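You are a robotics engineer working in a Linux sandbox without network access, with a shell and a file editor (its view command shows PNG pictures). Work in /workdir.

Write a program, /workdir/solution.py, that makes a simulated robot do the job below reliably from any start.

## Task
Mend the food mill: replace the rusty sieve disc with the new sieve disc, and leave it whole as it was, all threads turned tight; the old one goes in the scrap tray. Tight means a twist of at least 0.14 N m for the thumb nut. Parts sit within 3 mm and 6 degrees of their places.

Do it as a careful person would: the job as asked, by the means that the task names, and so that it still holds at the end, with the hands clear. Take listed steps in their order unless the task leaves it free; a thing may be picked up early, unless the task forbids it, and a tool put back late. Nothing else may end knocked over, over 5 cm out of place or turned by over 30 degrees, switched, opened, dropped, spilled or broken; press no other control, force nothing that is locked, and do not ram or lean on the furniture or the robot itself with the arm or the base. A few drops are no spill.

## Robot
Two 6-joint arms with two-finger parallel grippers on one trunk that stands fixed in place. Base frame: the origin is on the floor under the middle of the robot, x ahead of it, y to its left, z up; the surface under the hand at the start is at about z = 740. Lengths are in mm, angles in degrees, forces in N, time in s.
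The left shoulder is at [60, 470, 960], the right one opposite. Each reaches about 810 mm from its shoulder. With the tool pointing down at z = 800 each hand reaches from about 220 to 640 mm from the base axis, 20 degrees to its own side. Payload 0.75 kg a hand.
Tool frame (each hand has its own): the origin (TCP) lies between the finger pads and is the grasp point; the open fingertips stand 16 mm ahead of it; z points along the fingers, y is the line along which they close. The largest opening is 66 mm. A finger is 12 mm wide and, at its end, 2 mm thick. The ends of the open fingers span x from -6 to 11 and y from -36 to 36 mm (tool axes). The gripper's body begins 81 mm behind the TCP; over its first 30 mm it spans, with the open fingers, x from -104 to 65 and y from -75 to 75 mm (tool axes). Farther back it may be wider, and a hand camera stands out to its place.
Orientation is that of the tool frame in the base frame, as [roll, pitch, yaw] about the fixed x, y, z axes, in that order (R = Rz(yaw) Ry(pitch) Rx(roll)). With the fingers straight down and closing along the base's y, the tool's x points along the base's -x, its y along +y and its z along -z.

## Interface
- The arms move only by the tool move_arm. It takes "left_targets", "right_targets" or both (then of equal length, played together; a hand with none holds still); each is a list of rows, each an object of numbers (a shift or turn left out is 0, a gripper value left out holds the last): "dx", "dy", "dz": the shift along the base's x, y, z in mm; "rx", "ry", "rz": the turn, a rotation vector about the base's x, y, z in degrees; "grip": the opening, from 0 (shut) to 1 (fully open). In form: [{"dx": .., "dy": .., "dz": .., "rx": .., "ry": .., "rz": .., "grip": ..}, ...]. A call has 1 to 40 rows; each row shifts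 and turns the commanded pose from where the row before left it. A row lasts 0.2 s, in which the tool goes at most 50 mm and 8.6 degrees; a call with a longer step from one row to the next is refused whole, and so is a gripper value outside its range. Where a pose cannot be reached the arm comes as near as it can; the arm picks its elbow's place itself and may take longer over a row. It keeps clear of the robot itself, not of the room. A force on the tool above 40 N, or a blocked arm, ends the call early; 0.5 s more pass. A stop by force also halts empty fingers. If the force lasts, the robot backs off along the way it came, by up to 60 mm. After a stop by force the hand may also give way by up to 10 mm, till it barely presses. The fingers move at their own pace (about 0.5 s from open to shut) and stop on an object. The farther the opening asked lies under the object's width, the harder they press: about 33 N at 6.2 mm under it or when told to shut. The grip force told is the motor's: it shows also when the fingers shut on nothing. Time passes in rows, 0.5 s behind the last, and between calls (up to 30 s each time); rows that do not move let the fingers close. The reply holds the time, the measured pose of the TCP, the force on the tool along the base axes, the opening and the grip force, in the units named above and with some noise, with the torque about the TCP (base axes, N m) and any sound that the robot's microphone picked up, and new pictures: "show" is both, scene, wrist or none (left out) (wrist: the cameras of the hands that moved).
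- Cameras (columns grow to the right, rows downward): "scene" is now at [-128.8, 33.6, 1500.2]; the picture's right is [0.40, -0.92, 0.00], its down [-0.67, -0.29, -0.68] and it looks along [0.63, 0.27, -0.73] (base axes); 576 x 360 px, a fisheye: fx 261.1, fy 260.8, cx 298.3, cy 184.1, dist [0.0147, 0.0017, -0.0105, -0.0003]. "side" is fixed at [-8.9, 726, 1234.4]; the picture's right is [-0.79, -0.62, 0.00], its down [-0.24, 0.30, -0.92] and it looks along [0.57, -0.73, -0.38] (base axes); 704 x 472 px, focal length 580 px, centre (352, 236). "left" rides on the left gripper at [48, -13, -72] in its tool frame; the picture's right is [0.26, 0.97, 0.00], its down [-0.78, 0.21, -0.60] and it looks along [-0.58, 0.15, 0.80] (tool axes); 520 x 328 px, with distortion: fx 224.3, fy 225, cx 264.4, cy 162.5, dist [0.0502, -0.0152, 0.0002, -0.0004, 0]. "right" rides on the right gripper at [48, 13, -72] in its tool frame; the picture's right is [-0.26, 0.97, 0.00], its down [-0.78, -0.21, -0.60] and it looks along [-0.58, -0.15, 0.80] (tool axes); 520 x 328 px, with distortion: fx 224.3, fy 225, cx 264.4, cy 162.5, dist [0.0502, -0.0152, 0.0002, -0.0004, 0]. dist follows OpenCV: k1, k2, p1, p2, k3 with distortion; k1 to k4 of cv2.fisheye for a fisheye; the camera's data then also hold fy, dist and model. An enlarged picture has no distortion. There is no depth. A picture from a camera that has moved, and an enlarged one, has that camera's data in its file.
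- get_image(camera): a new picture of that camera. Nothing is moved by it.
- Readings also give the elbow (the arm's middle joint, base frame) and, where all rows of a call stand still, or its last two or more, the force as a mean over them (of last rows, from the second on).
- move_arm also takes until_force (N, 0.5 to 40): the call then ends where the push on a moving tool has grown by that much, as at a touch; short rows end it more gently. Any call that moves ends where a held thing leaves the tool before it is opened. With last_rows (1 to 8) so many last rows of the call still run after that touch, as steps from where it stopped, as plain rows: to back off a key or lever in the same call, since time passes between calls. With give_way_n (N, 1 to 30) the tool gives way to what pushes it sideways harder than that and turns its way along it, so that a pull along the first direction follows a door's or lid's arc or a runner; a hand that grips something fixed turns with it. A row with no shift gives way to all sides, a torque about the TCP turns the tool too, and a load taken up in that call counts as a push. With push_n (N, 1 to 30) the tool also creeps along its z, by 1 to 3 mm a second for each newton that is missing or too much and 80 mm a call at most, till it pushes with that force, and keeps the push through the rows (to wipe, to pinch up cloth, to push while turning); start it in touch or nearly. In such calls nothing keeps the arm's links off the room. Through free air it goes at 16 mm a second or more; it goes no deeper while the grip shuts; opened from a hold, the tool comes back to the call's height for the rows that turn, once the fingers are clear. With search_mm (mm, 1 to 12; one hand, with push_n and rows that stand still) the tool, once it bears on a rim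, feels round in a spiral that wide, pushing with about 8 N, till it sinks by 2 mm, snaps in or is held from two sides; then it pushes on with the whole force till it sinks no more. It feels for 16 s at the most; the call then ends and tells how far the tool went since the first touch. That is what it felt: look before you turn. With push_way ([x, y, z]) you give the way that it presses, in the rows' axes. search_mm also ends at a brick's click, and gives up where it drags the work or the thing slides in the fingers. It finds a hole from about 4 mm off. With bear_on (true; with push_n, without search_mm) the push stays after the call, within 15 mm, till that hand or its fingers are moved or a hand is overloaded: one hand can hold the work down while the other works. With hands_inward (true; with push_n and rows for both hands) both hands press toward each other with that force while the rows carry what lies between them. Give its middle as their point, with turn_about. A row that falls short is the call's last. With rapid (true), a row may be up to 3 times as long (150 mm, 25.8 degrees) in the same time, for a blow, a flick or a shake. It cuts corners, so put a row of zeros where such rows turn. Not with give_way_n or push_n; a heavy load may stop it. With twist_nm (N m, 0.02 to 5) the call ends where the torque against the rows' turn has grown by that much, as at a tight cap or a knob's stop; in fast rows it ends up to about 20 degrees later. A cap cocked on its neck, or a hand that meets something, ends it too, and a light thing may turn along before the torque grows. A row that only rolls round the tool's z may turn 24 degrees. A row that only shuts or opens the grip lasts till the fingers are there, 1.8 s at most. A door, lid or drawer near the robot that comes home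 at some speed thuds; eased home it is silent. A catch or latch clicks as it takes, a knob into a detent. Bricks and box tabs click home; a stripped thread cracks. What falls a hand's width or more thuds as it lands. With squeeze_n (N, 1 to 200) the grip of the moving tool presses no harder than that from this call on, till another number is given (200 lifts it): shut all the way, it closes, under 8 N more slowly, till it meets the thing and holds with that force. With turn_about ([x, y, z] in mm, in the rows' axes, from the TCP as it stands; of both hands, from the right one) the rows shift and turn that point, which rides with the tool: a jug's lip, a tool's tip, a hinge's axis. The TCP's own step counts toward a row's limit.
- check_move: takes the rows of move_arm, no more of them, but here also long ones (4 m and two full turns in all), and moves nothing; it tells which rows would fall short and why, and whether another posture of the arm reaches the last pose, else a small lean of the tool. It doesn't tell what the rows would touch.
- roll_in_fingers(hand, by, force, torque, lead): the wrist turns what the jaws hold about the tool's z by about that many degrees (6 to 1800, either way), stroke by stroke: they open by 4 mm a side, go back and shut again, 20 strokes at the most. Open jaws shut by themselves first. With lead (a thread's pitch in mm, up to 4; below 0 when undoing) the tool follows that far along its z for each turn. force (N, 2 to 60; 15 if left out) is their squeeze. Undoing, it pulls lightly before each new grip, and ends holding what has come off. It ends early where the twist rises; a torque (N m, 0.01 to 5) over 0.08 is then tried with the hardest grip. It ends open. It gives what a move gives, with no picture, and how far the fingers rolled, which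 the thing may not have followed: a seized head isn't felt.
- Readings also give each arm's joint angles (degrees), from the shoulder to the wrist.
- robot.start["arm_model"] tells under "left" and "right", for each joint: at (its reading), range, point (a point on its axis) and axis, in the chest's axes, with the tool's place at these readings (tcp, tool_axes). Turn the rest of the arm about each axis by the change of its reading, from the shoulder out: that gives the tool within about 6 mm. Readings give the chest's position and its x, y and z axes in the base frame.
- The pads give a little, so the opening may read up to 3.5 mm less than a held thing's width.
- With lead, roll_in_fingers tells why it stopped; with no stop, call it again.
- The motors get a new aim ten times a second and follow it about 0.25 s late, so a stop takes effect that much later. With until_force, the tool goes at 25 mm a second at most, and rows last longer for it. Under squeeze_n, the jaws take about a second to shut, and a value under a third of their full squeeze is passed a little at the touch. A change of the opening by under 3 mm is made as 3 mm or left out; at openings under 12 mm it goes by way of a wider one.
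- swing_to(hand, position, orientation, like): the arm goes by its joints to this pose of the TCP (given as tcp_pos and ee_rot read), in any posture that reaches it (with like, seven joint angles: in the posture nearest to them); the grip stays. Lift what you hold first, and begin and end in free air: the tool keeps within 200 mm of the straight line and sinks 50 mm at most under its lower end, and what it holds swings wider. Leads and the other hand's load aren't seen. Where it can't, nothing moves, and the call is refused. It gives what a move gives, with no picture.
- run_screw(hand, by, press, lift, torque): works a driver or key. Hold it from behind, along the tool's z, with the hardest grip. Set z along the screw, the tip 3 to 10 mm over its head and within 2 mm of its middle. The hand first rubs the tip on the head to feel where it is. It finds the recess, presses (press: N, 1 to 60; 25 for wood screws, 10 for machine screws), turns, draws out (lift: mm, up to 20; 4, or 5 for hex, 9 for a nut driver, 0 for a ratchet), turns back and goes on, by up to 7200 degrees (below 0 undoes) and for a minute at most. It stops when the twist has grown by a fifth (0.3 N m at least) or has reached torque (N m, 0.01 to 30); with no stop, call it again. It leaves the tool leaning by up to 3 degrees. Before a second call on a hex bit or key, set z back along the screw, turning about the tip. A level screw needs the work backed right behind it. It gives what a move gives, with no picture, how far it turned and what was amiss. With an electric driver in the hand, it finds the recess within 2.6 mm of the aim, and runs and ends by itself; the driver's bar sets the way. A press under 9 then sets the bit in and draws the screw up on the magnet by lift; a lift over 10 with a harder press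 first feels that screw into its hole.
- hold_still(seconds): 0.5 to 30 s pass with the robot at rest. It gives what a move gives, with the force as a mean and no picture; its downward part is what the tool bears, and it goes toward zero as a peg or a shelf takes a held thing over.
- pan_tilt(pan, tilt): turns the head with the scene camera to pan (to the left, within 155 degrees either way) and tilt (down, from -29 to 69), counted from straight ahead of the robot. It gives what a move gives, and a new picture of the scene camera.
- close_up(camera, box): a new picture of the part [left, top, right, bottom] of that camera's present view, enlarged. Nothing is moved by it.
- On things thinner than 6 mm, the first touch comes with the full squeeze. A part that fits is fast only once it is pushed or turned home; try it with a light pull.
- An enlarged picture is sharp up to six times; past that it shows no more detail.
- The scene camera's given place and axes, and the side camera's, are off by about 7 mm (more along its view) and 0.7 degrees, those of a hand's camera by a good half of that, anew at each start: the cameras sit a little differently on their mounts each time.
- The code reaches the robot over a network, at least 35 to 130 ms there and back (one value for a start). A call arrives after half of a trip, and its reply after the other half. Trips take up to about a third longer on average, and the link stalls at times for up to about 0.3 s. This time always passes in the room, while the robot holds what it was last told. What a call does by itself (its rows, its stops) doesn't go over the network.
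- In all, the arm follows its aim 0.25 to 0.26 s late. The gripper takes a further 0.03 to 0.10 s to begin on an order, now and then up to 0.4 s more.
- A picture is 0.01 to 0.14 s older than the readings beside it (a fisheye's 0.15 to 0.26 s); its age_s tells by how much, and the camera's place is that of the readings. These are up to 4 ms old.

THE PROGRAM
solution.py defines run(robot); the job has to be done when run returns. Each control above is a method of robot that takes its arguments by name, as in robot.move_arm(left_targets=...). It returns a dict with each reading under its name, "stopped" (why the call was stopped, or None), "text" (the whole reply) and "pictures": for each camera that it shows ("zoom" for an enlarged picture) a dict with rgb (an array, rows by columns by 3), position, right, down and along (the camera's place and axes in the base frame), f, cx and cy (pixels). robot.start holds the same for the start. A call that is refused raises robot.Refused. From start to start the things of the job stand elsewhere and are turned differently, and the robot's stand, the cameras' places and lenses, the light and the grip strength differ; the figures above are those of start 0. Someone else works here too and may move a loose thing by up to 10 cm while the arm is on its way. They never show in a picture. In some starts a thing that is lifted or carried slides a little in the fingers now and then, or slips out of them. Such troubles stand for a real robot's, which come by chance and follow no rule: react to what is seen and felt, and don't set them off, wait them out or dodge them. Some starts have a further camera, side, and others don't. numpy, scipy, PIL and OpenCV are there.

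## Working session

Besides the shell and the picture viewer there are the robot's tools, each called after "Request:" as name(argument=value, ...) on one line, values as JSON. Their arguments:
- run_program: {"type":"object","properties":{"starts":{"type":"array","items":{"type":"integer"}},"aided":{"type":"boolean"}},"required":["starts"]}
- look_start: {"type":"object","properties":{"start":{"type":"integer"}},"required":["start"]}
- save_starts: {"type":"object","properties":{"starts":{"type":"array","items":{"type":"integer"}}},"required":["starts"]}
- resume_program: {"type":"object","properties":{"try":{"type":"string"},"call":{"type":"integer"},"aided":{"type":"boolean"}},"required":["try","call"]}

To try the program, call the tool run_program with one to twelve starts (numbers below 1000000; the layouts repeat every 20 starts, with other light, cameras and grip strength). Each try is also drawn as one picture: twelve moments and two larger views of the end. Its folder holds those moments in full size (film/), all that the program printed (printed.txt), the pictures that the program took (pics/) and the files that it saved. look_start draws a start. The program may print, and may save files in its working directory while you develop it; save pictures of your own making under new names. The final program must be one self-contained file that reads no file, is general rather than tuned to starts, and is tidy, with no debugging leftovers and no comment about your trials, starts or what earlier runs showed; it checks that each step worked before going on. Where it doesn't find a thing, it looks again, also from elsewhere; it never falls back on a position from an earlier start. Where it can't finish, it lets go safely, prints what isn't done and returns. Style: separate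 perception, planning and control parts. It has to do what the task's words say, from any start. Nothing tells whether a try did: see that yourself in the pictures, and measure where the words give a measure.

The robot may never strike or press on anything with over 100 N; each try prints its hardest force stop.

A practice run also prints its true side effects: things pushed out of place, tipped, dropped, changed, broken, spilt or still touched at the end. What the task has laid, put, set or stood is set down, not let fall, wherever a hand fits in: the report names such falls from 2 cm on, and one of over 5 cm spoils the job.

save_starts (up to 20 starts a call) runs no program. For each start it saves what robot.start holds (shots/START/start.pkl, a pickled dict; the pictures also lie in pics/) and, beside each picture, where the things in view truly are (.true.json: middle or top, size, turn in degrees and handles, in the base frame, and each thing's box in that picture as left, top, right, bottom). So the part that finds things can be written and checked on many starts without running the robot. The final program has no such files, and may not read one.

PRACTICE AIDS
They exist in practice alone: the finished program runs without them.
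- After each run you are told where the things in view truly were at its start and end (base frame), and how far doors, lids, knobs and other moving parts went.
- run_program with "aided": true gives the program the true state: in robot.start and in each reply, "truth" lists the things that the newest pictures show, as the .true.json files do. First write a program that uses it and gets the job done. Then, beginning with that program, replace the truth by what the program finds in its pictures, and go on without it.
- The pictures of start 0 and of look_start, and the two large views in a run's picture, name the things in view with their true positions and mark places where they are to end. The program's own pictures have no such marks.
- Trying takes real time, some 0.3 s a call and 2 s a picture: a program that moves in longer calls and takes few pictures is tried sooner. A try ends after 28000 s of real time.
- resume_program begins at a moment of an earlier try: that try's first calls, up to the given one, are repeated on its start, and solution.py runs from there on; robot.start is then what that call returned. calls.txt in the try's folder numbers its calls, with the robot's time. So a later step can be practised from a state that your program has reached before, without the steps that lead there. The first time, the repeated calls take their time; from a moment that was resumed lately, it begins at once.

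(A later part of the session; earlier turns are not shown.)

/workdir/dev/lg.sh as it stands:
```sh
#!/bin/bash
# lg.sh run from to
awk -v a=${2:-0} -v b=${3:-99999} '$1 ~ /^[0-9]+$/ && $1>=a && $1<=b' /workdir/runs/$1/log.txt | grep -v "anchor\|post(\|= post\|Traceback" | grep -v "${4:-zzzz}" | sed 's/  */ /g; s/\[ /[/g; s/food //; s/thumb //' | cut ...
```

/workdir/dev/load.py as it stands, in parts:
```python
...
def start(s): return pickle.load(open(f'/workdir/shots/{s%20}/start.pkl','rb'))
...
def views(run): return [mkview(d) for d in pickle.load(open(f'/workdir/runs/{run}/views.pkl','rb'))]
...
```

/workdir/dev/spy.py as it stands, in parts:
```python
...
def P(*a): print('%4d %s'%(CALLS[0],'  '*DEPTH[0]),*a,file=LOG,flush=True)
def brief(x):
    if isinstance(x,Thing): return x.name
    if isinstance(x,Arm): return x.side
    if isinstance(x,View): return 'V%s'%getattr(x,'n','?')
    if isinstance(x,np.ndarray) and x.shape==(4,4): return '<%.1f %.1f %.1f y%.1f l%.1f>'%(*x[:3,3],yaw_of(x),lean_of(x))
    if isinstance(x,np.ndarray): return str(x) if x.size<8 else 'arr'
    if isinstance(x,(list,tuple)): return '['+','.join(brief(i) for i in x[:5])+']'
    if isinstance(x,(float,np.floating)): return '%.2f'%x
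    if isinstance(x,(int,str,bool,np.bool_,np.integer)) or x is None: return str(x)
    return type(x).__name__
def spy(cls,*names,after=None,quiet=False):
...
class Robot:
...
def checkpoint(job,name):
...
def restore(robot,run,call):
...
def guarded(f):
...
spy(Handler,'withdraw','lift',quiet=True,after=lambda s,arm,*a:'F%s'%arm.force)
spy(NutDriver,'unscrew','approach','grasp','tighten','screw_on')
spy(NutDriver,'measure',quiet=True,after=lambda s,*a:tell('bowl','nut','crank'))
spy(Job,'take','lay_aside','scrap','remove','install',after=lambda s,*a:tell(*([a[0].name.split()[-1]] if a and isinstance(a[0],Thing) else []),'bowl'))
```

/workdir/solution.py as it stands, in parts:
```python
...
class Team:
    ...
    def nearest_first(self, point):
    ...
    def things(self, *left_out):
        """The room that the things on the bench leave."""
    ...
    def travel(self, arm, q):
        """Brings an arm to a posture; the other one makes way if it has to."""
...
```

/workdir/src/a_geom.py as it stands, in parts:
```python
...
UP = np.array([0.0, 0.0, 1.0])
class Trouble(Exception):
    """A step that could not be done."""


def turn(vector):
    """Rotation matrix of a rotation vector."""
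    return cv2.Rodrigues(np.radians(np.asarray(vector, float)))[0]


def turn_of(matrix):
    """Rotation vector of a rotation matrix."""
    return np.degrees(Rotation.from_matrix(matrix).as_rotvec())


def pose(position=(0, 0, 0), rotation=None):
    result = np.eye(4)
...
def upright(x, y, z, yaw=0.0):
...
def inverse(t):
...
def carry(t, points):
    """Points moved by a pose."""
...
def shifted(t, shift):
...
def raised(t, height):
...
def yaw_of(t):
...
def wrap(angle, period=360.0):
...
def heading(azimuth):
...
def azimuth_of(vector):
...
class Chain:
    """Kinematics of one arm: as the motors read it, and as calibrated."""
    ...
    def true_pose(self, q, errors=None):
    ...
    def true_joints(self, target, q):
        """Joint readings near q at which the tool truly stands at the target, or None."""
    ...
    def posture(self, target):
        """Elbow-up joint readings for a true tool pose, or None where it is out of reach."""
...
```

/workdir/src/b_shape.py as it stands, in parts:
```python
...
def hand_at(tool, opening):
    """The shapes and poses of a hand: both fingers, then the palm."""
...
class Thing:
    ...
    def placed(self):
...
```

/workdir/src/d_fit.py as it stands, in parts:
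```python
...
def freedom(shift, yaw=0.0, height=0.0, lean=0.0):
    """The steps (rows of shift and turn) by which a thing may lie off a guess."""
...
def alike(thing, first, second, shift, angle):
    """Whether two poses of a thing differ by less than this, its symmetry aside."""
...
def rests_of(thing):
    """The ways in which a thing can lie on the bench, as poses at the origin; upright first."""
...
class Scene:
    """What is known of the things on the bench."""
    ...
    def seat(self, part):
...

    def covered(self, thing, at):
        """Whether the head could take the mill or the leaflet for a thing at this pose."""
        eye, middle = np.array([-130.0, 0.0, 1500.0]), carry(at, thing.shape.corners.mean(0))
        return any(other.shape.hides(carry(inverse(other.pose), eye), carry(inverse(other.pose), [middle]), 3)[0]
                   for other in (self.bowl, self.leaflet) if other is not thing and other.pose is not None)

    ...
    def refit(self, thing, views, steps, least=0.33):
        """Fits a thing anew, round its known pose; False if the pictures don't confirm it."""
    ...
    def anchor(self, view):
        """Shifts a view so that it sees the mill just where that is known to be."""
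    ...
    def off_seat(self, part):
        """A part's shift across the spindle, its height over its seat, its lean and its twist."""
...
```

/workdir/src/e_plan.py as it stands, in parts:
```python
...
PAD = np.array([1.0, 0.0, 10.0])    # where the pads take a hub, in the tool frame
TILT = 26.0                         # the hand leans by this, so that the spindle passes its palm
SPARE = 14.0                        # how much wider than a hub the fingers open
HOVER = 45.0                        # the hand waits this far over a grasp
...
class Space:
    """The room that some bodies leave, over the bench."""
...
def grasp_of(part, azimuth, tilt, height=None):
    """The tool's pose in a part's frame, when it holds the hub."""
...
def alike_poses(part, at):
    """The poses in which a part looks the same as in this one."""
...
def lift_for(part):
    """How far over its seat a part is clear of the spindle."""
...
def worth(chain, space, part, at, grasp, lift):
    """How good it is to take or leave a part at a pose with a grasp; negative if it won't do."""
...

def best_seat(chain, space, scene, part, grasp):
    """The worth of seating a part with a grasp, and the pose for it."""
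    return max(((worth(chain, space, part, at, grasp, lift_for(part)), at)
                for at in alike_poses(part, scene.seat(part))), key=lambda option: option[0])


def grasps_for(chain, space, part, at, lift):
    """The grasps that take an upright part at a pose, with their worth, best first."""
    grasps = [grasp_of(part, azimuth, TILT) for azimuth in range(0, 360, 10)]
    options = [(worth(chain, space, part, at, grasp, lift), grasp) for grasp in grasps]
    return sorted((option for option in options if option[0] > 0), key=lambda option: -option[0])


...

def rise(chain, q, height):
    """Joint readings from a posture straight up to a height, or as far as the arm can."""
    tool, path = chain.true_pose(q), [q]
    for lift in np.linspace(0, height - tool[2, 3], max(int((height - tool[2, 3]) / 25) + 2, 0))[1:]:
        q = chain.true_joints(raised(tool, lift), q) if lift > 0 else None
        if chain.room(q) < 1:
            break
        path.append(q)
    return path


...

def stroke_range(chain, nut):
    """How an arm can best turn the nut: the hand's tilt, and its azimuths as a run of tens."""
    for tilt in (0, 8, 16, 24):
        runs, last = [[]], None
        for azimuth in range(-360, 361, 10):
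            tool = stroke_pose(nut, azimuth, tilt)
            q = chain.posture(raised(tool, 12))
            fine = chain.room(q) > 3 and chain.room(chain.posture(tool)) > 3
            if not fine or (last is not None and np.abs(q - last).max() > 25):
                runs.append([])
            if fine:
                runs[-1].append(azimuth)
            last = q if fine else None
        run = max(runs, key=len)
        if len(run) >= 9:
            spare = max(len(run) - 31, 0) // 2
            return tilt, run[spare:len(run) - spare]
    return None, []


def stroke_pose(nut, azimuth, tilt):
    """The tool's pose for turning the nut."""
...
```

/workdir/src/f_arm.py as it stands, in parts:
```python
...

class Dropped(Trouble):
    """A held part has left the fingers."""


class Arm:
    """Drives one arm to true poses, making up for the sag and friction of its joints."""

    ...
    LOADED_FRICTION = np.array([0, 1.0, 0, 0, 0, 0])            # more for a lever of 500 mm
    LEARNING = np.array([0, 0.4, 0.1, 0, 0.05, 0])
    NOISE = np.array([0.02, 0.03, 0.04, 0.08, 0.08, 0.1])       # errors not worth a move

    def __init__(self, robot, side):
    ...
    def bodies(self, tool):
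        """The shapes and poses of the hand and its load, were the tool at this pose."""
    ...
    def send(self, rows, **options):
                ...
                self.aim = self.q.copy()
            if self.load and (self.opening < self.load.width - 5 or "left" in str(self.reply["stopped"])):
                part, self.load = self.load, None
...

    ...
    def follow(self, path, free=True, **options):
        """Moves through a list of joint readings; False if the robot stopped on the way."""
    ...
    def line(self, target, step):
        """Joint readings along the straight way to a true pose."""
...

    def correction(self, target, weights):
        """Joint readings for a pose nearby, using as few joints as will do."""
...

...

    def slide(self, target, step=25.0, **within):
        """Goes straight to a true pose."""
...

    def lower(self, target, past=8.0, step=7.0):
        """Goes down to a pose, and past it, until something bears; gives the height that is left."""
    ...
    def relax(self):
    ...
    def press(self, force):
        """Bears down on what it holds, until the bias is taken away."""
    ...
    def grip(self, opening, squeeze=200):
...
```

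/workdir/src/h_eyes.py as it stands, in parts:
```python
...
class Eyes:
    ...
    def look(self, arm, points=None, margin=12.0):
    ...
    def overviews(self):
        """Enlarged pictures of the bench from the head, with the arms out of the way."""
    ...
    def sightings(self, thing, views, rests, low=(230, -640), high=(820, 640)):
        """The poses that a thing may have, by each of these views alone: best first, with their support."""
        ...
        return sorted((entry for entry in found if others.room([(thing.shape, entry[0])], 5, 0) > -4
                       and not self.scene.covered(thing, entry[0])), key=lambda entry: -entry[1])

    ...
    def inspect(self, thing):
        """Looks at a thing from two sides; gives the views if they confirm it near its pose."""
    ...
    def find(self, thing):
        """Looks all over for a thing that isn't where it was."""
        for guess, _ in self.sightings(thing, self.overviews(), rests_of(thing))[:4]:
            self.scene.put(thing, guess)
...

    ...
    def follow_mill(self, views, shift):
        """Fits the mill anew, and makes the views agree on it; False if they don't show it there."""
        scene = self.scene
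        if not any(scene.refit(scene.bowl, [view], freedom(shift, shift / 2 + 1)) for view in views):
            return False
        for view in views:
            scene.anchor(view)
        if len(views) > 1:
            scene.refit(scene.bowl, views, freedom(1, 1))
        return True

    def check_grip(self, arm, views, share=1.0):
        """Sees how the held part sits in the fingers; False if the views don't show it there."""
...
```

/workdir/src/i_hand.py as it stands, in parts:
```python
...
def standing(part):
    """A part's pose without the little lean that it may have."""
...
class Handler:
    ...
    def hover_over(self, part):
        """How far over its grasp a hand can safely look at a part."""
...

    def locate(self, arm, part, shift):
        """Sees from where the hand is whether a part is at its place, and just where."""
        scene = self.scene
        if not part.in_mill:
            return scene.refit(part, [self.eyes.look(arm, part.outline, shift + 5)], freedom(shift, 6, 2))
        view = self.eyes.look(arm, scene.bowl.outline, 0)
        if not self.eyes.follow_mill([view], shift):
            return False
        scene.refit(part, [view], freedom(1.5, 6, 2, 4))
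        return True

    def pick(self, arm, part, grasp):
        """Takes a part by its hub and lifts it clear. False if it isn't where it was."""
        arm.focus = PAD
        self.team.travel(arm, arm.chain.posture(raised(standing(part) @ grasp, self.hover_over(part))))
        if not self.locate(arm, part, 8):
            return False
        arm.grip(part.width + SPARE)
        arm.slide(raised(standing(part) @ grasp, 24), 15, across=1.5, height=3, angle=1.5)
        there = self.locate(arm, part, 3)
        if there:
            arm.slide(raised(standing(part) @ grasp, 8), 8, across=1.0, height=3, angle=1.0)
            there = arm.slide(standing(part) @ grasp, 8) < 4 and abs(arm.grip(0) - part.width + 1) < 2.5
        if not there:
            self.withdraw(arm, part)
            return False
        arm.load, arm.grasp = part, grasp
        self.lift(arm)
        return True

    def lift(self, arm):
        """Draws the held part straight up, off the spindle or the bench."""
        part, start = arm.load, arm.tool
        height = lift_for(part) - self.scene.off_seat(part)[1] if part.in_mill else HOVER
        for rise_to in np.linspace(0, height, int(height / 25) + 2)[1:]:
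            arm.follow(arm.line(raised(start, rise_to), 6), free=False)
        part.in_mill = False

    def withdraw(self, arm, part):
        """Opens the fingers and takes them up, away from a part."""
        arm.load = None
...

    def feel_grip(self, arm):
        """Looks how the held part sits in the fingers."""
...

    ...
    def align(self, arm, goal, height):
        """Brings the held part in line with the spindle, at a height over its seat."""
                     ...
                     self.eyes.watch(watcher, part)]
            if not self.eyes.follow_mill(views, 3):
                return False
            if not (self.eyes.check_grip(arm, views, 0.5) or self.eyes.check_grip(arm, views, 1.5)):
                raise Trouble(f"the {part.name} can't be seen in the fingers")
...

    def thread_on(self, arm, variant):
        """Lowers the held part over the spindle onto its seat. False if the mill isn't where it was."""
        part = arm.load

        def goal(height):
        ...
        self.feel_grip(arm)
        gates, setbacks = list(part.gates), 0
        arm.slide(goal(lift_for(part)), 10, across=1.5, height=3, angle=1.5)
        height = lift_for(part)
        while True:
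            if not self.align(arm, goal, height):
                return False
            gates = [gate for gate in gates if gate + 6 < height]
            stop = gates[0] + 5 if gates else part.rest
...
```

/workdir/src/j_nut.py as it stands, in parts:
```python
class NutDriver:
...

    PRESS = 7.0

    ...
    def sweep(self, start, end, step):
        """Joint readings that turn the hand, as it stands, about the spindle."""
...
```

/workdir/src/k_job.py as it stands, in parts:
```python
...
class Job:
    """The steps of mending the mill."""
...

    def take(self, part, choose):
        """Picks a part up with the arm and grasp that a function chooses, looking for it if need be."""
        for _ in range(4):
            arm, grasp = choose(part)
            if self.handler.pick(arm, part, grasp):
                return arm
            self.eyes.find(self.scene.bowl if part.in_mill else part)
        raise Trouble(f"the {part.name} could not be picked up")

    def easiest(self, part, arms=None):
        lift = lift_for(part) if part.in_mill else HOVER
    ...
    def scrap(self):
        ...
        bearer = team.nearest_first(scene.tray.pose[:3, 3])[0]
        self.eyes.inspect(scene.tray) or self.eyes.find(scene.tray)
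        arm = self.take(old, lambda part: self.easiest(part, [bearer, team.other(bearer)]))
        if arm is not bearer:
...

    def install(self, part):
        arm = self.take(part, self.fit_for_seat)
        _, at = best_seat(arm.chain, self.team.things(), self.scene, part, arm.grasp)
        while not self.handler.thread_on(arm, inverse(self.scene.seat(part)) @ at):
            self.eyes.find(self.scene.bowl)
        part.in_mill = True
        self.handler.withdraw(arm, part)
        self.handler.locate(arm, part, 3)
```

View /tmp/m.png

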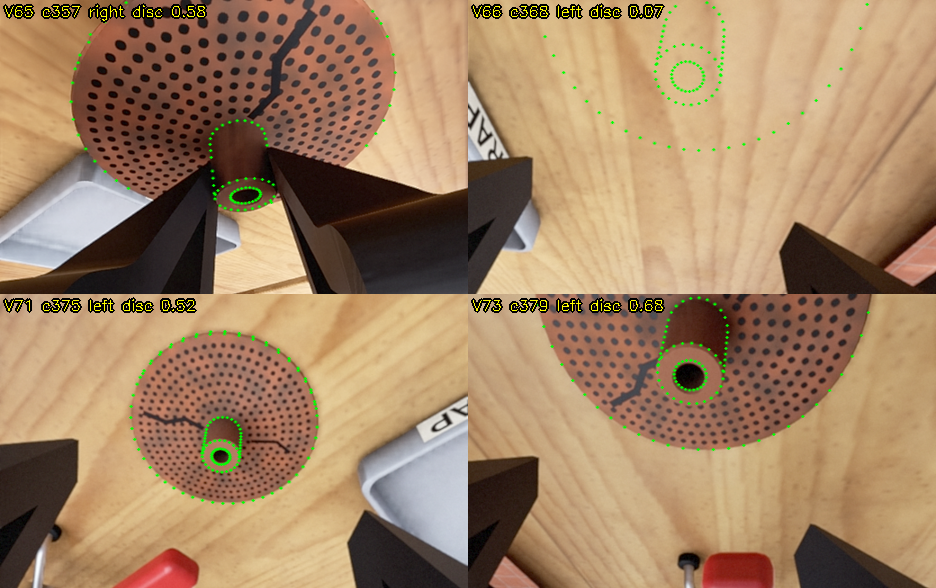

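```bash
cd /workdir/dev && cat > t_route.py <<'E'
from load import *
st=pickle.load(open('/workdir/runs/021_start15/states.pkl','rb'))[331]
s0=start(15); sc=Scene(); by={t.name:t for t in sc.things}
for n,d in st['things'].items(): by[n].__dict__.update(d)
sc.tray.pose=upright(464.3,203.8,740,1)
R,L=Chain(s0,'right'),Chain(s0,'left'); R.__dict__.update(st['arms'][0]['chain']); L.__dict__.update(st['arms'][1]['chain'])
g=grasp_of(sc.old,70+180-180,TILT); at=upright(328.9,80.9,739,-0.9)
for az in range(0,360,10):
    g=grasp_of(sc.old,az,TILT)
    if abs(yaw_of(g)-70)<1: break
q0=L.posture(raised(at@g,45)); goal=upright(464.3,203.8,744,131); q1=L.posture(raised(goal@g,45)); print(q0,q1)
sp=Space(sc.placed(sc.old)); bodies=lambda t: hand_at(t,19)+[(sc.old.shape,t@inverse(g))]
room=lambda q: sp.room(bodies(L.true_pose(q)),16)
print(room(q0),room(q1))
for h in (0,830,880,930,980,1040,1100):
    up,down=rise(L,q0,h),rise(L,q1,h)[::-1]
    print(h,np.array([room(q) for q in up]).round(0),np.array([room(q) for q in sweep(up[-1],down[0])]).round(0),np.array([room(q) for q in down]).round(0))
print(sc.bowl.pose[:3,3],yaw_of(sc.bowl.pose))
E
python t_route.py
```

```text
[ 45.27  31.63  97.94  34.14  44.76 -91.72] [ 43.18  32.43  95.2  -33.85  44.82  84.18]
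16 16
0 [16] [16. 16. 11.  7.  4. -0. -1. -1. -1. -1. -1. -1. -1. -1. -1. -1.  0.  4.  8. 12. 15. 16. 16. 16.] [16]
830 [16.  2.] [ 7. 12. 16. 16. 16. 13. 10.  7.  4.  2.  1.  0. -0.  1.  3.  4.  7.  9. 12. 16. 16. 16. 16. 16.] [16 16]
880 [16. -1.  6. 16.] [16. 16. 11. 14. 16. 16. 16. 16. 16. 16. 16. 16. 16. 16. 16. 16. 16. 16. 16. 16. 16. 16.] [16 16 16 16]
930 [16. -1.  8. 16. 16. 16.] [16 16 16 16 16 16 16 16 16 16 16 16 16 16 16 16 16 16 16 16 16] [16 16 16 16 16 16]
980 [16. -1.  9. 16. 16. 16. 16. 16.] [16 16 16 16 16 16 16 16 16 16 16 16 16 16 16 16 16 16 16 16] [16 16 16 16 16 16 16 16]
1040 [16. -1.  7. 16. 16. 16. 16. 16. 16. 16. 16.] [16 16 16 16 16 16 16 16 16 16 16 16 16 16 16 16 16 16 16] [16 16 16 16 16 16 16 16 16 16]
1100 [16. -1. 10. 16. 16. 16. 16. 16. 16. 16. 16. 16. 16.] [16 16 16 16 16 16 16 16 16 16 16 16 16 16 16 16 16] [16 16 16 16 16 16 16 16 16 16 16 16 16]
[ 359.24 -147.49  740.  ] -85.79156592219414
```

```bash
cd /workdir && cp -r src /tmp/src_bak1 && python - <<'E'
import re
def sub(f,a,b,n=1):
    s=open('src/'+f).read(); assert a in s,(f,a); open('src/'+f,'w').write(s.replace(a,b,n))
def between(f,a,b,new):
    s=open('src/'+f).read(); i=s.index(a); j=s.index(b,i) if b else len(s); open('src/'+f,'w').write(s[:i]+new+s[j:])
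sub('a_geom.py','''    """A step that could not be done."""
''','''    """A step that could not be done."""


class Lost(Trouble):
    """A thing is not where it was last seen."""

    def __init__(self, thing):
        super().__init__(f"the {thing.name} is not where it was")
        self.thing = thing


class Dropped(Lost):
    """A part has left the fingers."""
''')
between('f_arm.py','class Dropped','class Arm','')
sub('f_arm.py','np.array([0, 0.4, 0.1, 0, 0.05, 0])','np.array([0.2, 0.4, 0.2, 0.2, 0.2, 0.2])')
sub('f_arm.py','"left" in str(','"left the tool" in str(')
between('f_arm.py','    def correction','    def slide','''    def correction(self, target, allowed):
        """Joint readings for a pose nearby. The shoulder, which sticks most, moves only if it has to."""
        tool, jacobian = self.chain.jacobian(self.q)
        jacobian[:3] += np.radians(np.cross(jacobian[3:].T, tool[:3, :3] @ self.focus)).T
        jacobian, error = jacobian / allowed[:, None], self.error(target) / allowed
        for used in ([1, 0, 1, 1, 1, 1], [1] * 6):
            terms = jacobian * used
            step = np.linalg.solve(terms.T @ terms + 0.1 * np.eye(6), terms.T @ error)
            if np.linalg.norm(error - terms @ step) < 0.7:
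                break
        return self.q + step

    def settle(self, target, across=0.6, height=1.5, angle=0.7, tries=6):
        """Corrects the pose until it is on the target; gives the error in parts of what is allowed."""
        allowed = np.array([across, across, height, angle, angle, angle])
        for attempt in range(tries + 1):
            left = max(np.linalg.norm(part) for part in np.split(self.error(target) / allowed, [2, 3]))
            if left < 1 or attempt == tries:
                break
            self.follow([self.correction(target, allowed)])
        return left

''')
between('e_plan.py','def rise(','def stroke_range','''def straight(chain, q, shift):
    """Joint readings from a posture along a straight shift, as far as the arm can."""
    tool, path = chain.true_pose(q), [q]
    count = int(np.ceil(np.linalg.norm(shift) / 20))
    for i in range(1, count + 1):
        q = chain.true_joints(shifted(tool, shift * i / count), q)
        if chain.room(q) < 1:
            break
        path.append(q)
    return path


def route(chain, space, bodies, start, goal):
    """Joint readings that lead a hand's bodies (a function of its pose) clear to a posture."""
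    def room(q):
        return space.room(bodies(chain.true_pose(q)), 16)

    def clear(path):
        return all(room(q) >= needed for q in path)

    def way_up(q, height):
        for aside in [np.zeros(3)] + [far * heading(azimuth) for far in (40, 80) for azimuth in range(0, 360, 45)]:
            path = straight(chain, q, aside)
            path += straight(chain, path[-1], max(height - chain.true_pose(q)[2, 3], 0) * UP)[1:]
            if clear(path):
                return path

    needed = min(15, room(start) - 1, room(goal) - 1)
    for folded in (False, True):
        for height in (0, 830, 880, 930, 980, 1040, 1100):
            up, down = way_up(start, height), way_up(goal, height)
            if up and down:
                stops = [up[-1], *[np.r_[q[0], 5, 70, 0, 85, q[5]] for q in (start, goal) if folded], down[-1]]
                across = [q for a, b in zip(stops, stops[1:]) for q in sweep(a, b)]
                if clear(across):
                    return up[1:] + across + down[-2::-1] if len(down) > 1 else up[1:] + across
    raise Trouble("there is no clear way for the arm")


''')
sub('e_plan.py','return up[1:] + across + down[-2::-1] if len(down) > 1 else up[1:] + across','return up[1:] + across + down[::-1][1:]')
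between('e_plan.py','def best_seat','def grasps_for','''def best_seat(chain, space, scene, part, grasp):
    """The worth of seating a part with a grasp, and the pose for it; rather just as it was than only alike."""
    options = [(worth(chain, space, part, at, grasp, lift_for(part)) * (0.1 if index and part.period else 1), at)
               for index, at in enumerate(alike_poses(part, scene.seat(part)))]
    return max(options, key=lambda option: option[0])


''')
sub('d_fit.py','''    def covered(self, thing, at):
        """Whether the head could take the mill or the leaflet for a thing at this pose."""
        eye, middle = np.array([-130.0, 0.0, 1500.0]), carry(at, thing.shape.corners.mean(0))
''','''    def covered(self, thing, at, eye):
        """Whether an eye could take the mill or the leaflet for a thing at this pose."""
        middle = carry(at, thing.shape.corners.mean(0))
''')
sub('h_eyes.py','self.scene.covered(thing, entry[0])','self.scene.covered(thing, entry[0], views[0].eye)')
sub('h_eyes.py','''        for guess, _ in self.sightings(thing, self.overviews(), rests_of(thing))[:4]:''','''        rests = rests_of(thing) if thing in self.scene.parts else [np.eye(4)]
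        for guess, _ in self.sightings(thing, self.overviews(), rests)[:4]:''')
sub('h_eyes.py','''        """Fits the mill anew, and makes the views agree on it; False if they don't show it there."""''','''        """Fits the mill anew, and makes the views agree on it."""''')
sub('h_eyes.py','''            return False
        for view in views:
            scene.anchor(view)
        if len(views) > 1:
            scene.refit(scene.bowl, views, freedom(1, 1))
        return True
''','''            raise Lost(scene.bowl)
        if len(views) > 1:
            for view in views:
                scene.anchor(view)
            scene.refit(scene.bowl, views, freedom(1, 1))
''')
between('i_hand.py','    def locate','    def feel_grip','''    def locate(self, arm, part, shift):
        """Sees from where the hand is just where a part lies."""
        scene = self.scene
        if part.in_mill:
            view = self.eyes.look(arm, scene.bowl.outline, 0)
            self.eyes.follow_mill([view], shift)
            scene.refit(part, [view], freedom(1.5, 6, 2, 4))
        elif not scene.refit(part, [self.eyes.look(arm, part.outline, shift + 5)], freedom(shift, 6, 2)):
            raise Lost(part)

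    def pick(self, arm, part, grasp):
        """Takes a part by its hub and lifts it clear."""
        arm.focus = PAD
        self.team.travel(arm, arm.chain.posture(raised(standing(part) @ grasp, self.hover_over(part))))
        self.locate(arm, part, 8)
        arm.grip(part.width + SPARE)
        arm.slide(raised(standing(part) @ grasp, 24), 15, across=1.5, height=3, angle=1.5)
        self.locate(arm, part, 3)
        arm.slide(raised(standing(part) @ grasp, 8), 8, across=1.0, height=3, angle=1.0)
        if arm.slide(standing(part) @ grasp, 8) > 4 or abs(arm.grip(0) - part.width + 1.3) > 2.5:
            raise Lost(part)
        arm.load, arm.grasp = part, grasp
        self.lift(arm)

    def lift(self, arm):
        """Draws the held part straight up, off the spindle or the bench; leaves it if it sticks."""
        part, start = arm.load, arm.tool
        height = lift_for(part) - self.scene.off_seat(part)[1] if part.in_mill else HOVER
        for rise_to in np.linspace(9, height, int(height / 25) + 2):
            arm.follow(arm.line(raised(start, rise_to), 6), free=False)
            if arm.force[2] < -4:
                arm.lower(start, past=0)
                self.withdraw(arm, part)
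                raise Stuck(part)
        part.in_mill = False

    def withdraw(self, arm, part):
        """Opens the fingers and takes them up, away from a part."""
        arm.load = None
        arm.grip(part.width + SPARE)
        arm.follow(straight(arm.chain, arm.q, self.hover_over(part) * UP))

''')
sub('a_geom.py','''    """A part has left the fingers."""
''','''    """A part has left the fingers."""


class Stuck(Lost):
    """A part does not come off, or does not go on."""
''')
sub('i_hand.py','''            if not self.eyes.follow_mill(views, 3):
                return False
''','''            self.eyes.follow_mill(views, 3)
''')
sub('i_hand.py','''                break
        return True
''','''                break
''')
sub('i_hand.py'," onto its seat. False if the mill isn't where it was."," onto its seat.")
sub('i_hand.py','''            if not self.align(arm, goal, height):
                return False
''','''            self.align(arm, goal, height)
''')
sub('i_hand.py','''                return True
            setbacks''','''                return
            setbacks''')
between('j_nut.py','    PRESS = 7.0',None,'''    PITCH = 1.0
    PRESS = 7.0                         # N; more where the nut is tight
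    TIGHT = 0.24                        # N m

    def __init__(self, team, eyes, scene):
        self.team, self.eyes, self.scene, self.nut = team, eyes, scene, scene.nut
        self.arm = self.tilt = self.azimuths = None

    def plan(self):
        """Chooses the arm, and the sweep of its strokes."""
        top = raised(self.scene.seat(self.nut), self.nut.rest)
        options = [(*stroke_range(arm.chain, top), arm) for arm in self.team.nearest_first(top[:3, 3])]
        options = [option for option in options if option[1]]
        if not options:
            raise Trouble("no arm can turn the thumb nut")
        self.tilt, self.azimuths, self.arm = max(options, key=lambda option: len(option[1]) // 4 - option[0])

    def tool_at(self, azimuth):
        return stroke_pose(self.nut.pose, azimuth, self.tilt)

    @property
    def azimuth(self):
        middle = np.mean(self.azimuths)
        return middle + wrap(azimuth_of(-self.arm.tool[:3, 0]) - middle)

    def measure(self, shift=4):
        """Sees from the hand where the mill is; gives the nut's height over its seat."""
        scene, nut = self.scene, self.nut
        view = self.eyes.look(self.arm, scene.bowl.outline, 0)
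        self.eyes.follow_mill([view], shift)
        nut.pose = raised(scene.seat(nut), scene.off_seat(nut)[1])
        if not scene.refit(nut, [view], np.diag([0.4, 0.4, shift, 0, 0, 0])[:3], least=0.25):
            raise Lost(nut)
        return scene.off_seat(nut)[1]

    def approach(self, azimuth):
        """Brings the open fingers round the nut."""
        arm = self.arm
        arm.focus = np.zeros(3)
        self.team.travel(arm, arm.chain.posture(raised(self.tool_at(azimuth), 35)))
        self.measure(8)
        arm.grip(self.nut.width + 12)
        arm.slide(raised(self.tool_at(azimuth), 15), 10, across=1.0, height=3, angle=1.0)
        arm.slide(self.tool_at(azimuth), 8, across=1.0, height=2, angle=1.0)

    def grasp(self, azimuth, firm):
        """Centres the fingers on the nut, shuts them and bears down."""
        arm = self.arm
        arm.settle(self.tool_at(azimuth), across=0.5, height=1.2, angle=0.6)
        if abs(arm.grip(0, 30 if firm else 12) - self.nut.width + 1) > 2.5:
            raise Lost(self.nut)
        arm.press(self.PRESS + 5 * firm)

    def turn_to(self, azimuth, step=23.0, **options):
        """Turns the hand, as it stands, about the spindle; False if the robot stopped it."""
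        arm, path = self.arm, [self.arm.q]
        way, hub = azimuth - self.azimuth, pose(carry(arm.tool, (0, 0, PAD[2])))
        for by in np.linspace(0, way, int(abs(way) / step) + 2)[1:]:
            path.append(arm.chain.true_joints(hub @ upright(0, 0, 0, by) @ inverse(hub) @ arm.tool, path[-1])
                        if self.tilt else arm.q - by * np.eye(6)[5])
            if path[-1] is None:
                raise Trouble("the arm can't follow the thumb nut round")
        return arm.follow(path[1:], free=False, **options)

    def let_go(self):
        self.arm.relax()
        self.arm.grip(self.nut.width + 12)

    def leave(self):
        self.arm.follow(straight(self.arm.chain, self.arm.q, 35 * UP))

    def unscrew(self):
        """Undoes the nut until it rises no more."""
        self.plan()
        start, end = self.azimuths[0], self.azimuths[-1]
        rise = self.PITCH * (end - start) / 360
        self.approach(start)
        heights = [self.measure()]
        while len(heights) < 3 or heights[-1] < 0.7 * self.nut.rest or heights[-1] - heights[-3] > 1.2 * rise:
            if len(heights) * rise > 2.5 * self.nut.rest:
                raise Trouble("the thumb nut doesn't come loose")
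            firm = heights[-1] < 1.2 and heights[-1] - heights[0] < 0.5
            self.grasp(start, firm)
            if firm:
                self.turn_to(start + 40, 4)
            self.turn_to(end)
            self.let_go()
            self.turn_to(start)
            heights.append(self.measure())
        self.leave()

    def creep(self, end):
        """Turns the nut on by little steps; True once it is tight."""
        arm = self.arm
        while self.azimuth > end and arm.torque[2] < self.TIGHT:
            self.turn_to(self.azimuth - (4 if arm.torque[2] > 0.08 else 12), 6)
        return arm.torque[2] >= self.TIGHT

    def screw_on(self):
        """Runs the nut down its thread and turns it tight."""
        self.plan()
        start, end = self.azimuths[-1], self.azimuths[0]
        drop = self.PITCH * (start - end) / 360
        self.approach(start)
        for _ in range(int(2.5 * self.nut.rest / drop)):
            near = self.measure() < drop + 1
            self.grasp(start, near)
            tight = (near or not self.turn_to(end, twist_nm=0.12)) and self.creep(end)
            self.let_go()
            if tight:
                break
            self.turn_to(start)
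        seated = tight and self.measure() < 1.5
        self.leave()
        if not seated:
            raise Stuck(self.nut)
''')
between('k_job.py','    def take(','    def easiest','''    def take(self, part, choose):
        """The arm that holds a part; if none does, picks it up with the arm and grasp that a function chooses."""
        for arm in self.team.arms:
            if arm.load is part:
                return arm
        arm, grasp = choose(part)
        self.handler.pick(arm, part, grasp)
        return arm

''')
between('k_job.py','    def install',None,'''    def install(self, part):
        arm = self.take(part, self.fit_for_seat)
        _, at = best_seat(arm.chain, self.team.things(), self.scene, part, arm.grasp)
        self.handler.thread_on(arm, inverse(self.scene.seat(part)) @ at)
        part.in_mill = True
        self.handler.withdraw(arm, part)
        self.handler.locate(arm, part, 3)

    def recover(self, lost):
        """Gets the empty hands out of the way, and finds a thing again."""
        thing = lost.thing
        for arm in self.team.arms:
            if not arm.load and self.team.things().room(arm.bodies(arm.tool)) < 15:
                arm.relax()
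                self.handler.withdraw(arm, thing if thing.width else self.scene.nut)
        if isinstance(lost, Dropped):
            thing.in_mill, thing.pose = False, None
        self.eyes.find(self.scene.bowl if thing.in_mill else thing)

    def insist(self, step, *parts):
        """Does a step, and takes it up again whenever a thing has moved or slipped."""
        for _ in range(5):
            try:
                return step(*parts)
            except Lost as lost:
                self.recover(lost)
        step(*parts)
''')
sub('k_job.py','''        self.eyes.inspect(scene.tray) or self.eyes.find(scene.tray)
''','''        if not bearer.load:
            self.eyes.inspect(scene.tray) or self.eyes.find(scene.tray)
''')
E
cat > dev/m_job.py <<'E'
def steps(job):
    sc=job.scene
    return ([('survey',job.eyes.survey),('unscrew',job.driver.unscrew)]+[('remove '+p.name,job.remove,p) for p in (sc.nut,sc.crank,sc.bridge,sc.paddle)]
      +[('scrap',job.scrap)]+[('install '+p.name,job.install,p) for p in (sc.new,sc.paddle,sc.bridge,sc.crank,sc.nut)]+[('screw on',job.driver.screw_on),('rest',job.team.rest)])
def run(robot):
    robot=Robot(robot); job=JOB[0]=restore(robot,*RESUME[:2]) if RESUME else Job(robot); todo=steps(job)
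    if RESUME: todo=todo[[t[0] for t in todo].index(RESUME[2]):]
    if UNTIL: todo=todo[:[t[0] for t in todo].index(UNTIL)+1]
    def go():
        for name,*step in todo:
            job.insist(*step); checkpoint(job,name)
            if name.startswith('install'): P('OFF',np.array(job.scene.off_seat(step[1])))
    guarded(go)
E
cat > dev/mk.sh <<'E'
#!/bin/bash
# mk.sh main [resume tuple] [until]
cd /workdir; (cat src/*.py dev/spy.py; echo "RESUME=${2:-None}; UNTIL=${3:-None}"; cat dev/$1.py) > solution.py; python -m py_compile solution.py && python -m pyflakes solution.py 2>/dev/null | head
E
python - <<'E'
s=open('/workdir/dev/spy.py').read()
s=s.replace("spy(NutDriver,'unscrew','approach','grasp','tighten','screw_on')","spy(NutDriver,'unscrew','approach','screw_on','creep')\nspy(NutDriver,'turn_to',quiet=True,after=lambda s,*a:'az%.1f F%s Tz%.2f'%(s.azimuth,s.arm.force,s.arm.torque[2]))")
s=s.replace("spy(Job,'take',","spy(Job,'recover')\nspy(Job,'take',")
s=s.replace("    if isinstance(x,Arm): return x.side\n","    if isinstance(x,Arm): return x.side\n    if isinstance(x,Exception): return type(x).__name__+' '+str(x)\n")
open('/workdir/dev/spy.py','w').write(s)
E
dev/mk.sh m_job; cd dev; python t_route.py 2>&1 | head -3
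```

```text
[ 45.27  31.63  97.94  34.14  44.76 -91.72] [ 43.18  32.43  95.2  -33.85  44.82  84.18]
16 16
Traceback (most recent call last):
```

Request:
run_program(starts=[0,1,7,15], aided=true)

```text
start 0: the program ran to its end; ended at 1230 s after 696 calls; force stops 0; side effects: none; picture: runs/027_start0/film.png
truly, at the start (base frame, mm): food mill bowl middle [439.0, -46.0, 821.0], turned -48.0 degrees; sieve disc middle [534.0, -342.0, 753.0], turned 177.0 degrees; mill paddle middle [475.0, -92.0, 821.0], turned -48.0 degrees; mill bridge middle [467.0, -83.0, 843.0], turned -48.0 degrees; mill crank middle [468.0, -112.0, 883.0], turned -88.0 degrees; thumb nut middle [467.0, -83.0, 894.0], turned -48.0 degrees; rusty sieve disc middle [467.0, -83.0, 786.0], turned -48.0 degrees; scrap tray top [525.0, 295.0, 744.0], turned -90.0 degrees
truly, at the end (base frame, mm): food mill bowl middle [440.0, -49.0, 821.0], turned -51.0 degrees; sieve disc middle [467.0, -86.0, 786.0], turned -169.0 degrees; mill paddle middle [474.0, -97.0, 821.0], turned -50.0 degrees; mill bridge middle [467.0, -87.0, 843.0], turned 129.0 degrees; mill crank middle [466.0, -116.0, 883.0], turned -91.0 degrees; thumb nut middle [440.0, -284.0, 754.0], turned 147.0 degrees; rusty sieve disc middle [526.0, 293.0, 757.0], turned -11.0 degrees; scrap tray top [525.0, 295.0, 744.0], turned -90.0 degrees; scrap tray middle [525.0, 295.0, 752.0], turned -90.0 degrees

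  File "solution.py", line 1864, in insist
    self.recover(lost)
    ~~~~~~~~~~~~^^^^^^
  File "solution.py", line 1891, in g
    try: r=f(self,*a,**k)
           ~^^^^^^^^^^^^^
  File "solution.py", line 1856, in recover
    self.eyes.find(self.scene.bowl if thing.in_mill else thing)
    ~~~~~~~~~~~~~~^^^^^^^^^^^^^^^^^^^^^^^^^^^^^^^^^^^^^^^^^^^^^
  File "solution.py", line 1891, in g
    try: r=f(self,*a,**k)
           ~^^^^^^^^^^^^^
  File "solution.py", line 1485, in find
    raise Trouble(f"the {thing.name} is nowhere to be seen")
<run_path>.Trouble: the thumb nut is nowhere to be seen

start 1: the program ran to its end; ended at 1319 s after 752 calls; force stops 1, the hardest at 40 N; side effects: none; picture: runs/027_start1/film.png
truly, at the start (base frame, mm): food mill bowl middle [381.0, 5.0, 821.0], turned -121.0 degrees; sieve disc middle [454.0, -295.0, 753.0], turned -134.0 degrees; mill paddle middle [347.0, -43.0, 821.0], turned -121.0 degrees; mill bridge middle [353.0, -33.0, 843.0], turned -121.0 degrees; mill crank middle [327.0, -42.0, 883.0], turned -161.0 degrees; thumb nut middle [353.0, -33.0, 894.0], turned -121.0 degrees; rusty sieve disc middle [353.0, -33.0, 786.0], turned -121.0 degrees; scrap tray top [475.0, 295.0, 744.0], turned -90.0 degrees; scrap tray middle [475.0, 295.0, 752.0], turned -90.0 degrees; leaflet middle [735.0, -155.0, 873.0], turned -83.0 degrees
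truly, at the end (base frame, mm): food mill bowl middle [380.0, 2.0, 821.0], turned -121.0 degrees; sieve disc middle [353.0, -35.0, 786.0], turned -15.0 degrees; mill paddle middle [347.0, -45.0, 821.0], turned -124.0 degrees; mill bridge middle [353.0, -35.0, 843.0], turned -121.0 degrees; mill crank middle [334.0, -15.0, 883.0], turned 132.0 degrees; thumb nut middle [353.0, -36.0, 894.0], turned 110.0 degrees; rusty sieve disc middle [479.0, 296.0, 757.0], turned -167.0 degrees; scrap tray top [475.0, 295.0, 744.0], turned -90.0 degrees; scrap tray middle [475.0, 295.0, 752.0], turned -90.0 degrees

start 7: the program ran to its end; ended at 661 s after 321 calls; force stops 0; side effects: none; picture: runs/027_start7/film.png
truly, at the start (base frame, mm): food mill bowl middle [381.0, -92.0, 821.0], turned -103.0 degrees; sieve disc middle [393.0, -417.0, 753.0], turned -165.0 degrees; mill paddle middle [365.0, -148.0, 821.0], turned -103.0 degrees; mill bridge middle [367.0, -136.0, 843.0], turned -103.0 degrees; mill crank middle [345.0, -154.0, 883.0], turned -142.0 degrees; thumb nut middle [367.0, -136.0, 894.0], turned -103.0 degrees; rusty sieve disc middle [367.0, -136.0, 786.0], turned -103.0 degrees; scrap tray top [425.0, 195.0, 744.0], turned -90.0 degrees; scrap tray middle [425.0, 195.0, 752.0], turned -90.0 degrees; leaflet middle [690.0, -67.0, 873.0], turned -90.0 degrees
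truly, at the end (base frame, mm): food mill bowl middle [379.0, -87.0, 821.0], turned -95.0 degrees; sieve disc middle [393.0, -417.0, 753.0], turned -165.0 degrees; mill paddle middle [514.0, -529.0, 784.0], turned 161.0 degrees; mill bridge middle [567.0, -413.0, 751.0], turned 146.0 degrees; mill crank middle [285.0, -326.0, 759.0], turned -54.0 degrees; thumb nut middle [389.0, -305.0, 748.0], turned 135.0 degrees; rusty sieve disc middle [427.0, 194.0, 757.0], turned 107.0 degrees; scrap tray top [425.0, 195.0, 744.0], turned -90.0 degrees; scrap tray middle [425.0, 195.0, 752.0], turned -90.0 degrees
^
  File "solution.py", line 1864, in insist
    self.recover(lost)
    ~~~~~~~~~~~~^^^^^^
  File "solution.py", line 1891, in g
    try: r=f(self,*a,**k)
           ~^^^^^^^^^^^^^
  File "solution.py", line 1856, in recover
    self.eyes.find(self.scene.bowl if thing.in_mill else thing)
    ~~~~~~~~~~~~~~^^^^^^^^^^^^^^^^^^^^^^^^^^^^^^^^^^^^^^^^^^^^^
  File "solution.py", line 1891, in g
    try: r=f(self,*a,**k)
           ~^^^^^^^^^^^^^
  File "solution.py", line 1485, in find
    raise Trouble(f"the {thing.name} is nowhere to be seen")
<run_path>.Trouble: the new disc is nowhere to be seen

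start 15: the simulator could not run this start; take another
```

```bash
cd /workdir && grep CHECK runs/027_start1/log.txt | tr -s ' ' | tr '\n' ';'; echo; W=150 dev/lg.sh 027_start1 58 200 'locate\|feel_grip\|grip(\|refit(food\|press' | head -60
```

```text
 60 CHECKPOINT survey 95s; 148 CHECKPOINT unscrew 174s; 171 CHECKPOINT remove thumb nut 188s; 195 CHECKPOINT remove crank 206s; 220 CHECKPOINT remove bridge 221s; 247 CHECKPOINT remove paddle 238s; 283 CHECKPOINT scrap 260s; 362 CHECKPOINT install new disc 307s; 418 CHECKPOINT install paddle 339s; 501 CHECKPOINT install bridge 386s; 594 CHECKPOINT install crank 442s; 640 CHECKPOINT install thumb nut 468s; 750 CHECKPOINT screw on 568s; 752 CHECKPOINT rest 570s;
 60 = inspect [V28,V29] 
 60 CHECKPOINT survey 95s
 60 unscrew()
 60 approach(-100)
 62 refit(nut, [V30], arr) -> True s0.58 d[-0.07 0.07 -0.23 0. 0. 0. ] <362.9 -41.6 885.8 y-122.1 l0.0>
 62 measure(8) -> -0.23 T: bowl [381, 5, 821] y-121.0 t0; crank [327, -42, 883] y-161.0 t3; nut [353, -33, 894] y-121.0 t0
 64 settle(right, <362.9 -41.6 920.3 y80.0 l180.0>) -> 0.70 [0.65 0.28 1.96 0.09 -0.07 -0.17]
 65 settle(right, <362.9 -41.6 905.3 y80.0 l180.0>) -> 0.93 [-0.01 0.22 1.86 -0.02 0.03 0.17]
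 66 refit(nut, [V31], arr) -> True s0.59 d[-0.11 0.07 -0.08 0. 0. 0. ] <362.9 -41.6 885.7 y-122.1 l0.0>
 66 measure() -> -0.31 T: bowl [381, 5, 821] y-121.0 t0; crank [327, -42, 883] y-161.0 t3; nut [353, -33, 894] y-121.0 t0
 67 settle(right, <362.9 -41.6 905.2 y80.0 l180.0>) -> 0.84 [0.01 0.27 -1.01 0.1 -0.03 -0.06]
 72 turn_to(-60, 4) -> True az-60.1 F[-0.6 -0.5 5.5] Tz-0.04
 73 turn_to(210) -> True az209.7 F[-3.4 -4.5 5.6] Tz-0.02
 76 turn_to(-100) -> True az-100.1 F[-0.5 -0.2 -0.6] Tz0.00
 77 refit(nut, [V32], arr) -> True s0.60 d[-0.1 0.07 0.9 0. 0. 0. ] <363.0 -41.4 886.6 y-122.2 l0.0>
 77 measure() -> 0.58 T: bowl [381, 5, 821] y-121.0 t0; crank [326, -42, 883] y-161.0 t3; nut [353, -33, 895] y-168.0 t0
 78 settle(right, <363.0 -41.4 906.1 y80.0 l180.0>) -> 0.47 [0.17 0.09 0.08 -0.16 0.21 0.1 ]
 83 turn_to(210) -> True az209.6 F[-1.4 -1.8 3.4] Tz0.00
 86 turn_to(-100) -> True az-100.1 F[-0.7 -1. -0.7] Tz-0.01
 87 refit(nut, [V33], arr) -> True s0.62 d[-0.11 0.1 0.75 0. 0. 0. ] <363.1 -41.3 887.3 y-122.2 l0.0>
 87 measure() -> 1.33 T: bowl [381, 5, 821] y-121.0 t0; crank [326, -42, 883] y-161.0 t3; nut [353, -33, 896] y135.0 t0
 89 settle(right, <363.1 -41.3 906.8 y80.0 l180.0>) -> 0.78 [-0.17 -0.35 -0.36 -0.31 0.22 0.03]
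 93 turn_to(210) -> True az210.0 F[1.5 0.1 -0.4] Tz-0.01
 96 turn_to(-100) -> True az-100.3 F[-0.5 -0.3 -0.3] Tz0.01
 97 refit(nut, [V34], arr) -> True s0.62 d[-0.06 0.06 0.86 0. 0. 0. ] <362.9 -41.3 888.2 y-122.4 l0.0>
 97 measure() -> 2.19 T: bowl [381, 5, 821] y-121.0 t0; crank [326, -42, 883] y-161.0 t3; nut [353, -33, 896] y75.0 t0
 98 settle(right, <362.9 -41.3 907.7 y80.0 l180.0>) -> 0.66 [0.32 0.07 0.41 -0.37 0.13 0.09]
 101 turn_to(210) -> True az210.0 F[-0.4 -1.4 0.4] Tz-0.03
 104 turn_to(-100) -> True az-99.9 F[0.3 1.6 0.2] Tz0.01
 105 refit(nut, [V35], arr) -> True s0.58 d[-0.06 0.07 0.86 0. 0. 0. ] <362.9 -40.8 889.1 y-122.4 l0.0>
 105 measure() -> 3.05 T: bowl [381, 5, 821] y-121.0 t0; crank [326, -42, 883] y-161.0 t3; nut [353, -33, 897] y23.0 t0
 108 settle(right, <362.9 -40.8 908.6 y80.0 l180.0>) -> 0.49 [0.06 -0.01 -0.53 -0.2 0.21 0.06]
 111 turn_to(210) -> True az209.8 F[-1.6 -3.8 0.2] Tz-0.01
 114 turn_to(-100) -> True az-100.1 F[1.2 1.5 0.9] Tz0.00
 115 refit(nut, [V36], arr) -> True s0.61 d[-0.15 0.09 1.02 0. 0. 0. ] <363.3 -41.2 890.1 y-122.0 l0.0>
 115 measure() -> 4.07 T: bowl [381, 5, 821] y-121.0 t0; crank [327, -42, 883] y-160.0 t3; nut [354, -33, 898] y-28.0 t0
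 116 settle(right, <363.3 -41.2 909.6 y80.0 l180.0>) -> 0.56 [0.12 -0.18 0.67 -0.11 0.01 0.07]
 120 turn_to(210) -> True az210.0 F[-1.4 -1.5 2.9] Tz-0.04
 123 turn_to(-100) -> True az-100.0 F[3.1 3.3 0.4] Tz0.02
 124 refit(nut, [V37], arr) -> True s0.61 d[-0.11 0.1 0.6 0. 0. 0. ] <363.4 -40.9 890.7 y-122.0 l0.0>
 124 measure() -> 4.67 T: bowl [381, 5, 821] y-121.0 t0; crank [327, -42, 883] y-160.0 t3; nut [354, -33, 899] y-76.0 t0
 128 settle(right, <363.4 -40.9 910.2 y80.0 l180.0>) -> 0.45 [0.22 -0.05 0.03 -0.09 -0.04 -0.12]
 131 turn_to(210) -> True az210.1 F[1.6 1.7 0.1] Tz-0.02
 134 turn_to(-100) -> True az-100.0 F[2.8 2.3 0.2] Tz-0.02
 135 refit(nut, [V38], arr) -> True s0.61 d[-0.13 0.1 0.91 0. 0. 0. ] <362.9 -40.9 891.6 y-121.9 l0.0>
 135 measure() -> 5.58 T: bowl [381, 5, 821] y-121.0 t0; crank [327, -43, 883] y-160.0 t4; nut [354, -33, 900] y-134.0 t0
 140 settle(right, <362.9 -40.9 911.1 y80.0 l180.0>) -> 0.62 [-0.03 0.12 -0.74 -0.21 0.28 -0.04]
 143 turn_to(210) -> True az209.9 F[-0.4 0.5 1.3] Tz0.02
 146 turn_to(-100) -> True az-100.2 F[0.2 -0.9 0.2] Tz-0.01
 147 refit(nut, [V39], arr) -> True s0.57 d[-0.13 0.17 0.02 0. 0. 0. ] <363.4 -40.9 891.6 y-121.9 l0.0>
 147 measure() -> 5.60 T: bowl [381, 5, 821] y-121.0 t0; crank [327, -43, 883] y-160.0 t4; nut [354, -33, 900] y175.0 t0
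 148 CHECKPOINT unscrew 174s
 148 remove(nut)
 148 take(nut, function)
 148 pick(right, nut, <3.4 -0.6 21.4 y-10.0 l154.0>)
 150 refit(nut, [V40], arr) -> True s0.68 d[-0.18 0.37 -0.36 -0.25 -0.42 0.31] <363.1 -41.2 891.2 y-121.5 l0.5>
 152 settle(right, <360.7 -43.8 936.7 y-131.5 l154.0>) -> 0.53 [-0.46 -0.64 0.25 -0.1 0.02 0.03]
 153 refit(nut, [V41], arr) -> True s0.65 d[0.2 0.04 -0.16 0.05 0.1 0.25] <363.2 -41.5 891.1 y-121.2 l0.4>
 158 settle(right, <360.8 -44.1 920.5 y-131.2 l154.0>) -> 0.47 [-0.46 -0.01 -1.41 -0.06 -0.01 -0.01]
 159 settle(right, <360.8 -44.1 912.5 y-131.2 l154.0>) -> 0.77 [-0.04 0.46 0.54 0.21 0.07 0.06]
```

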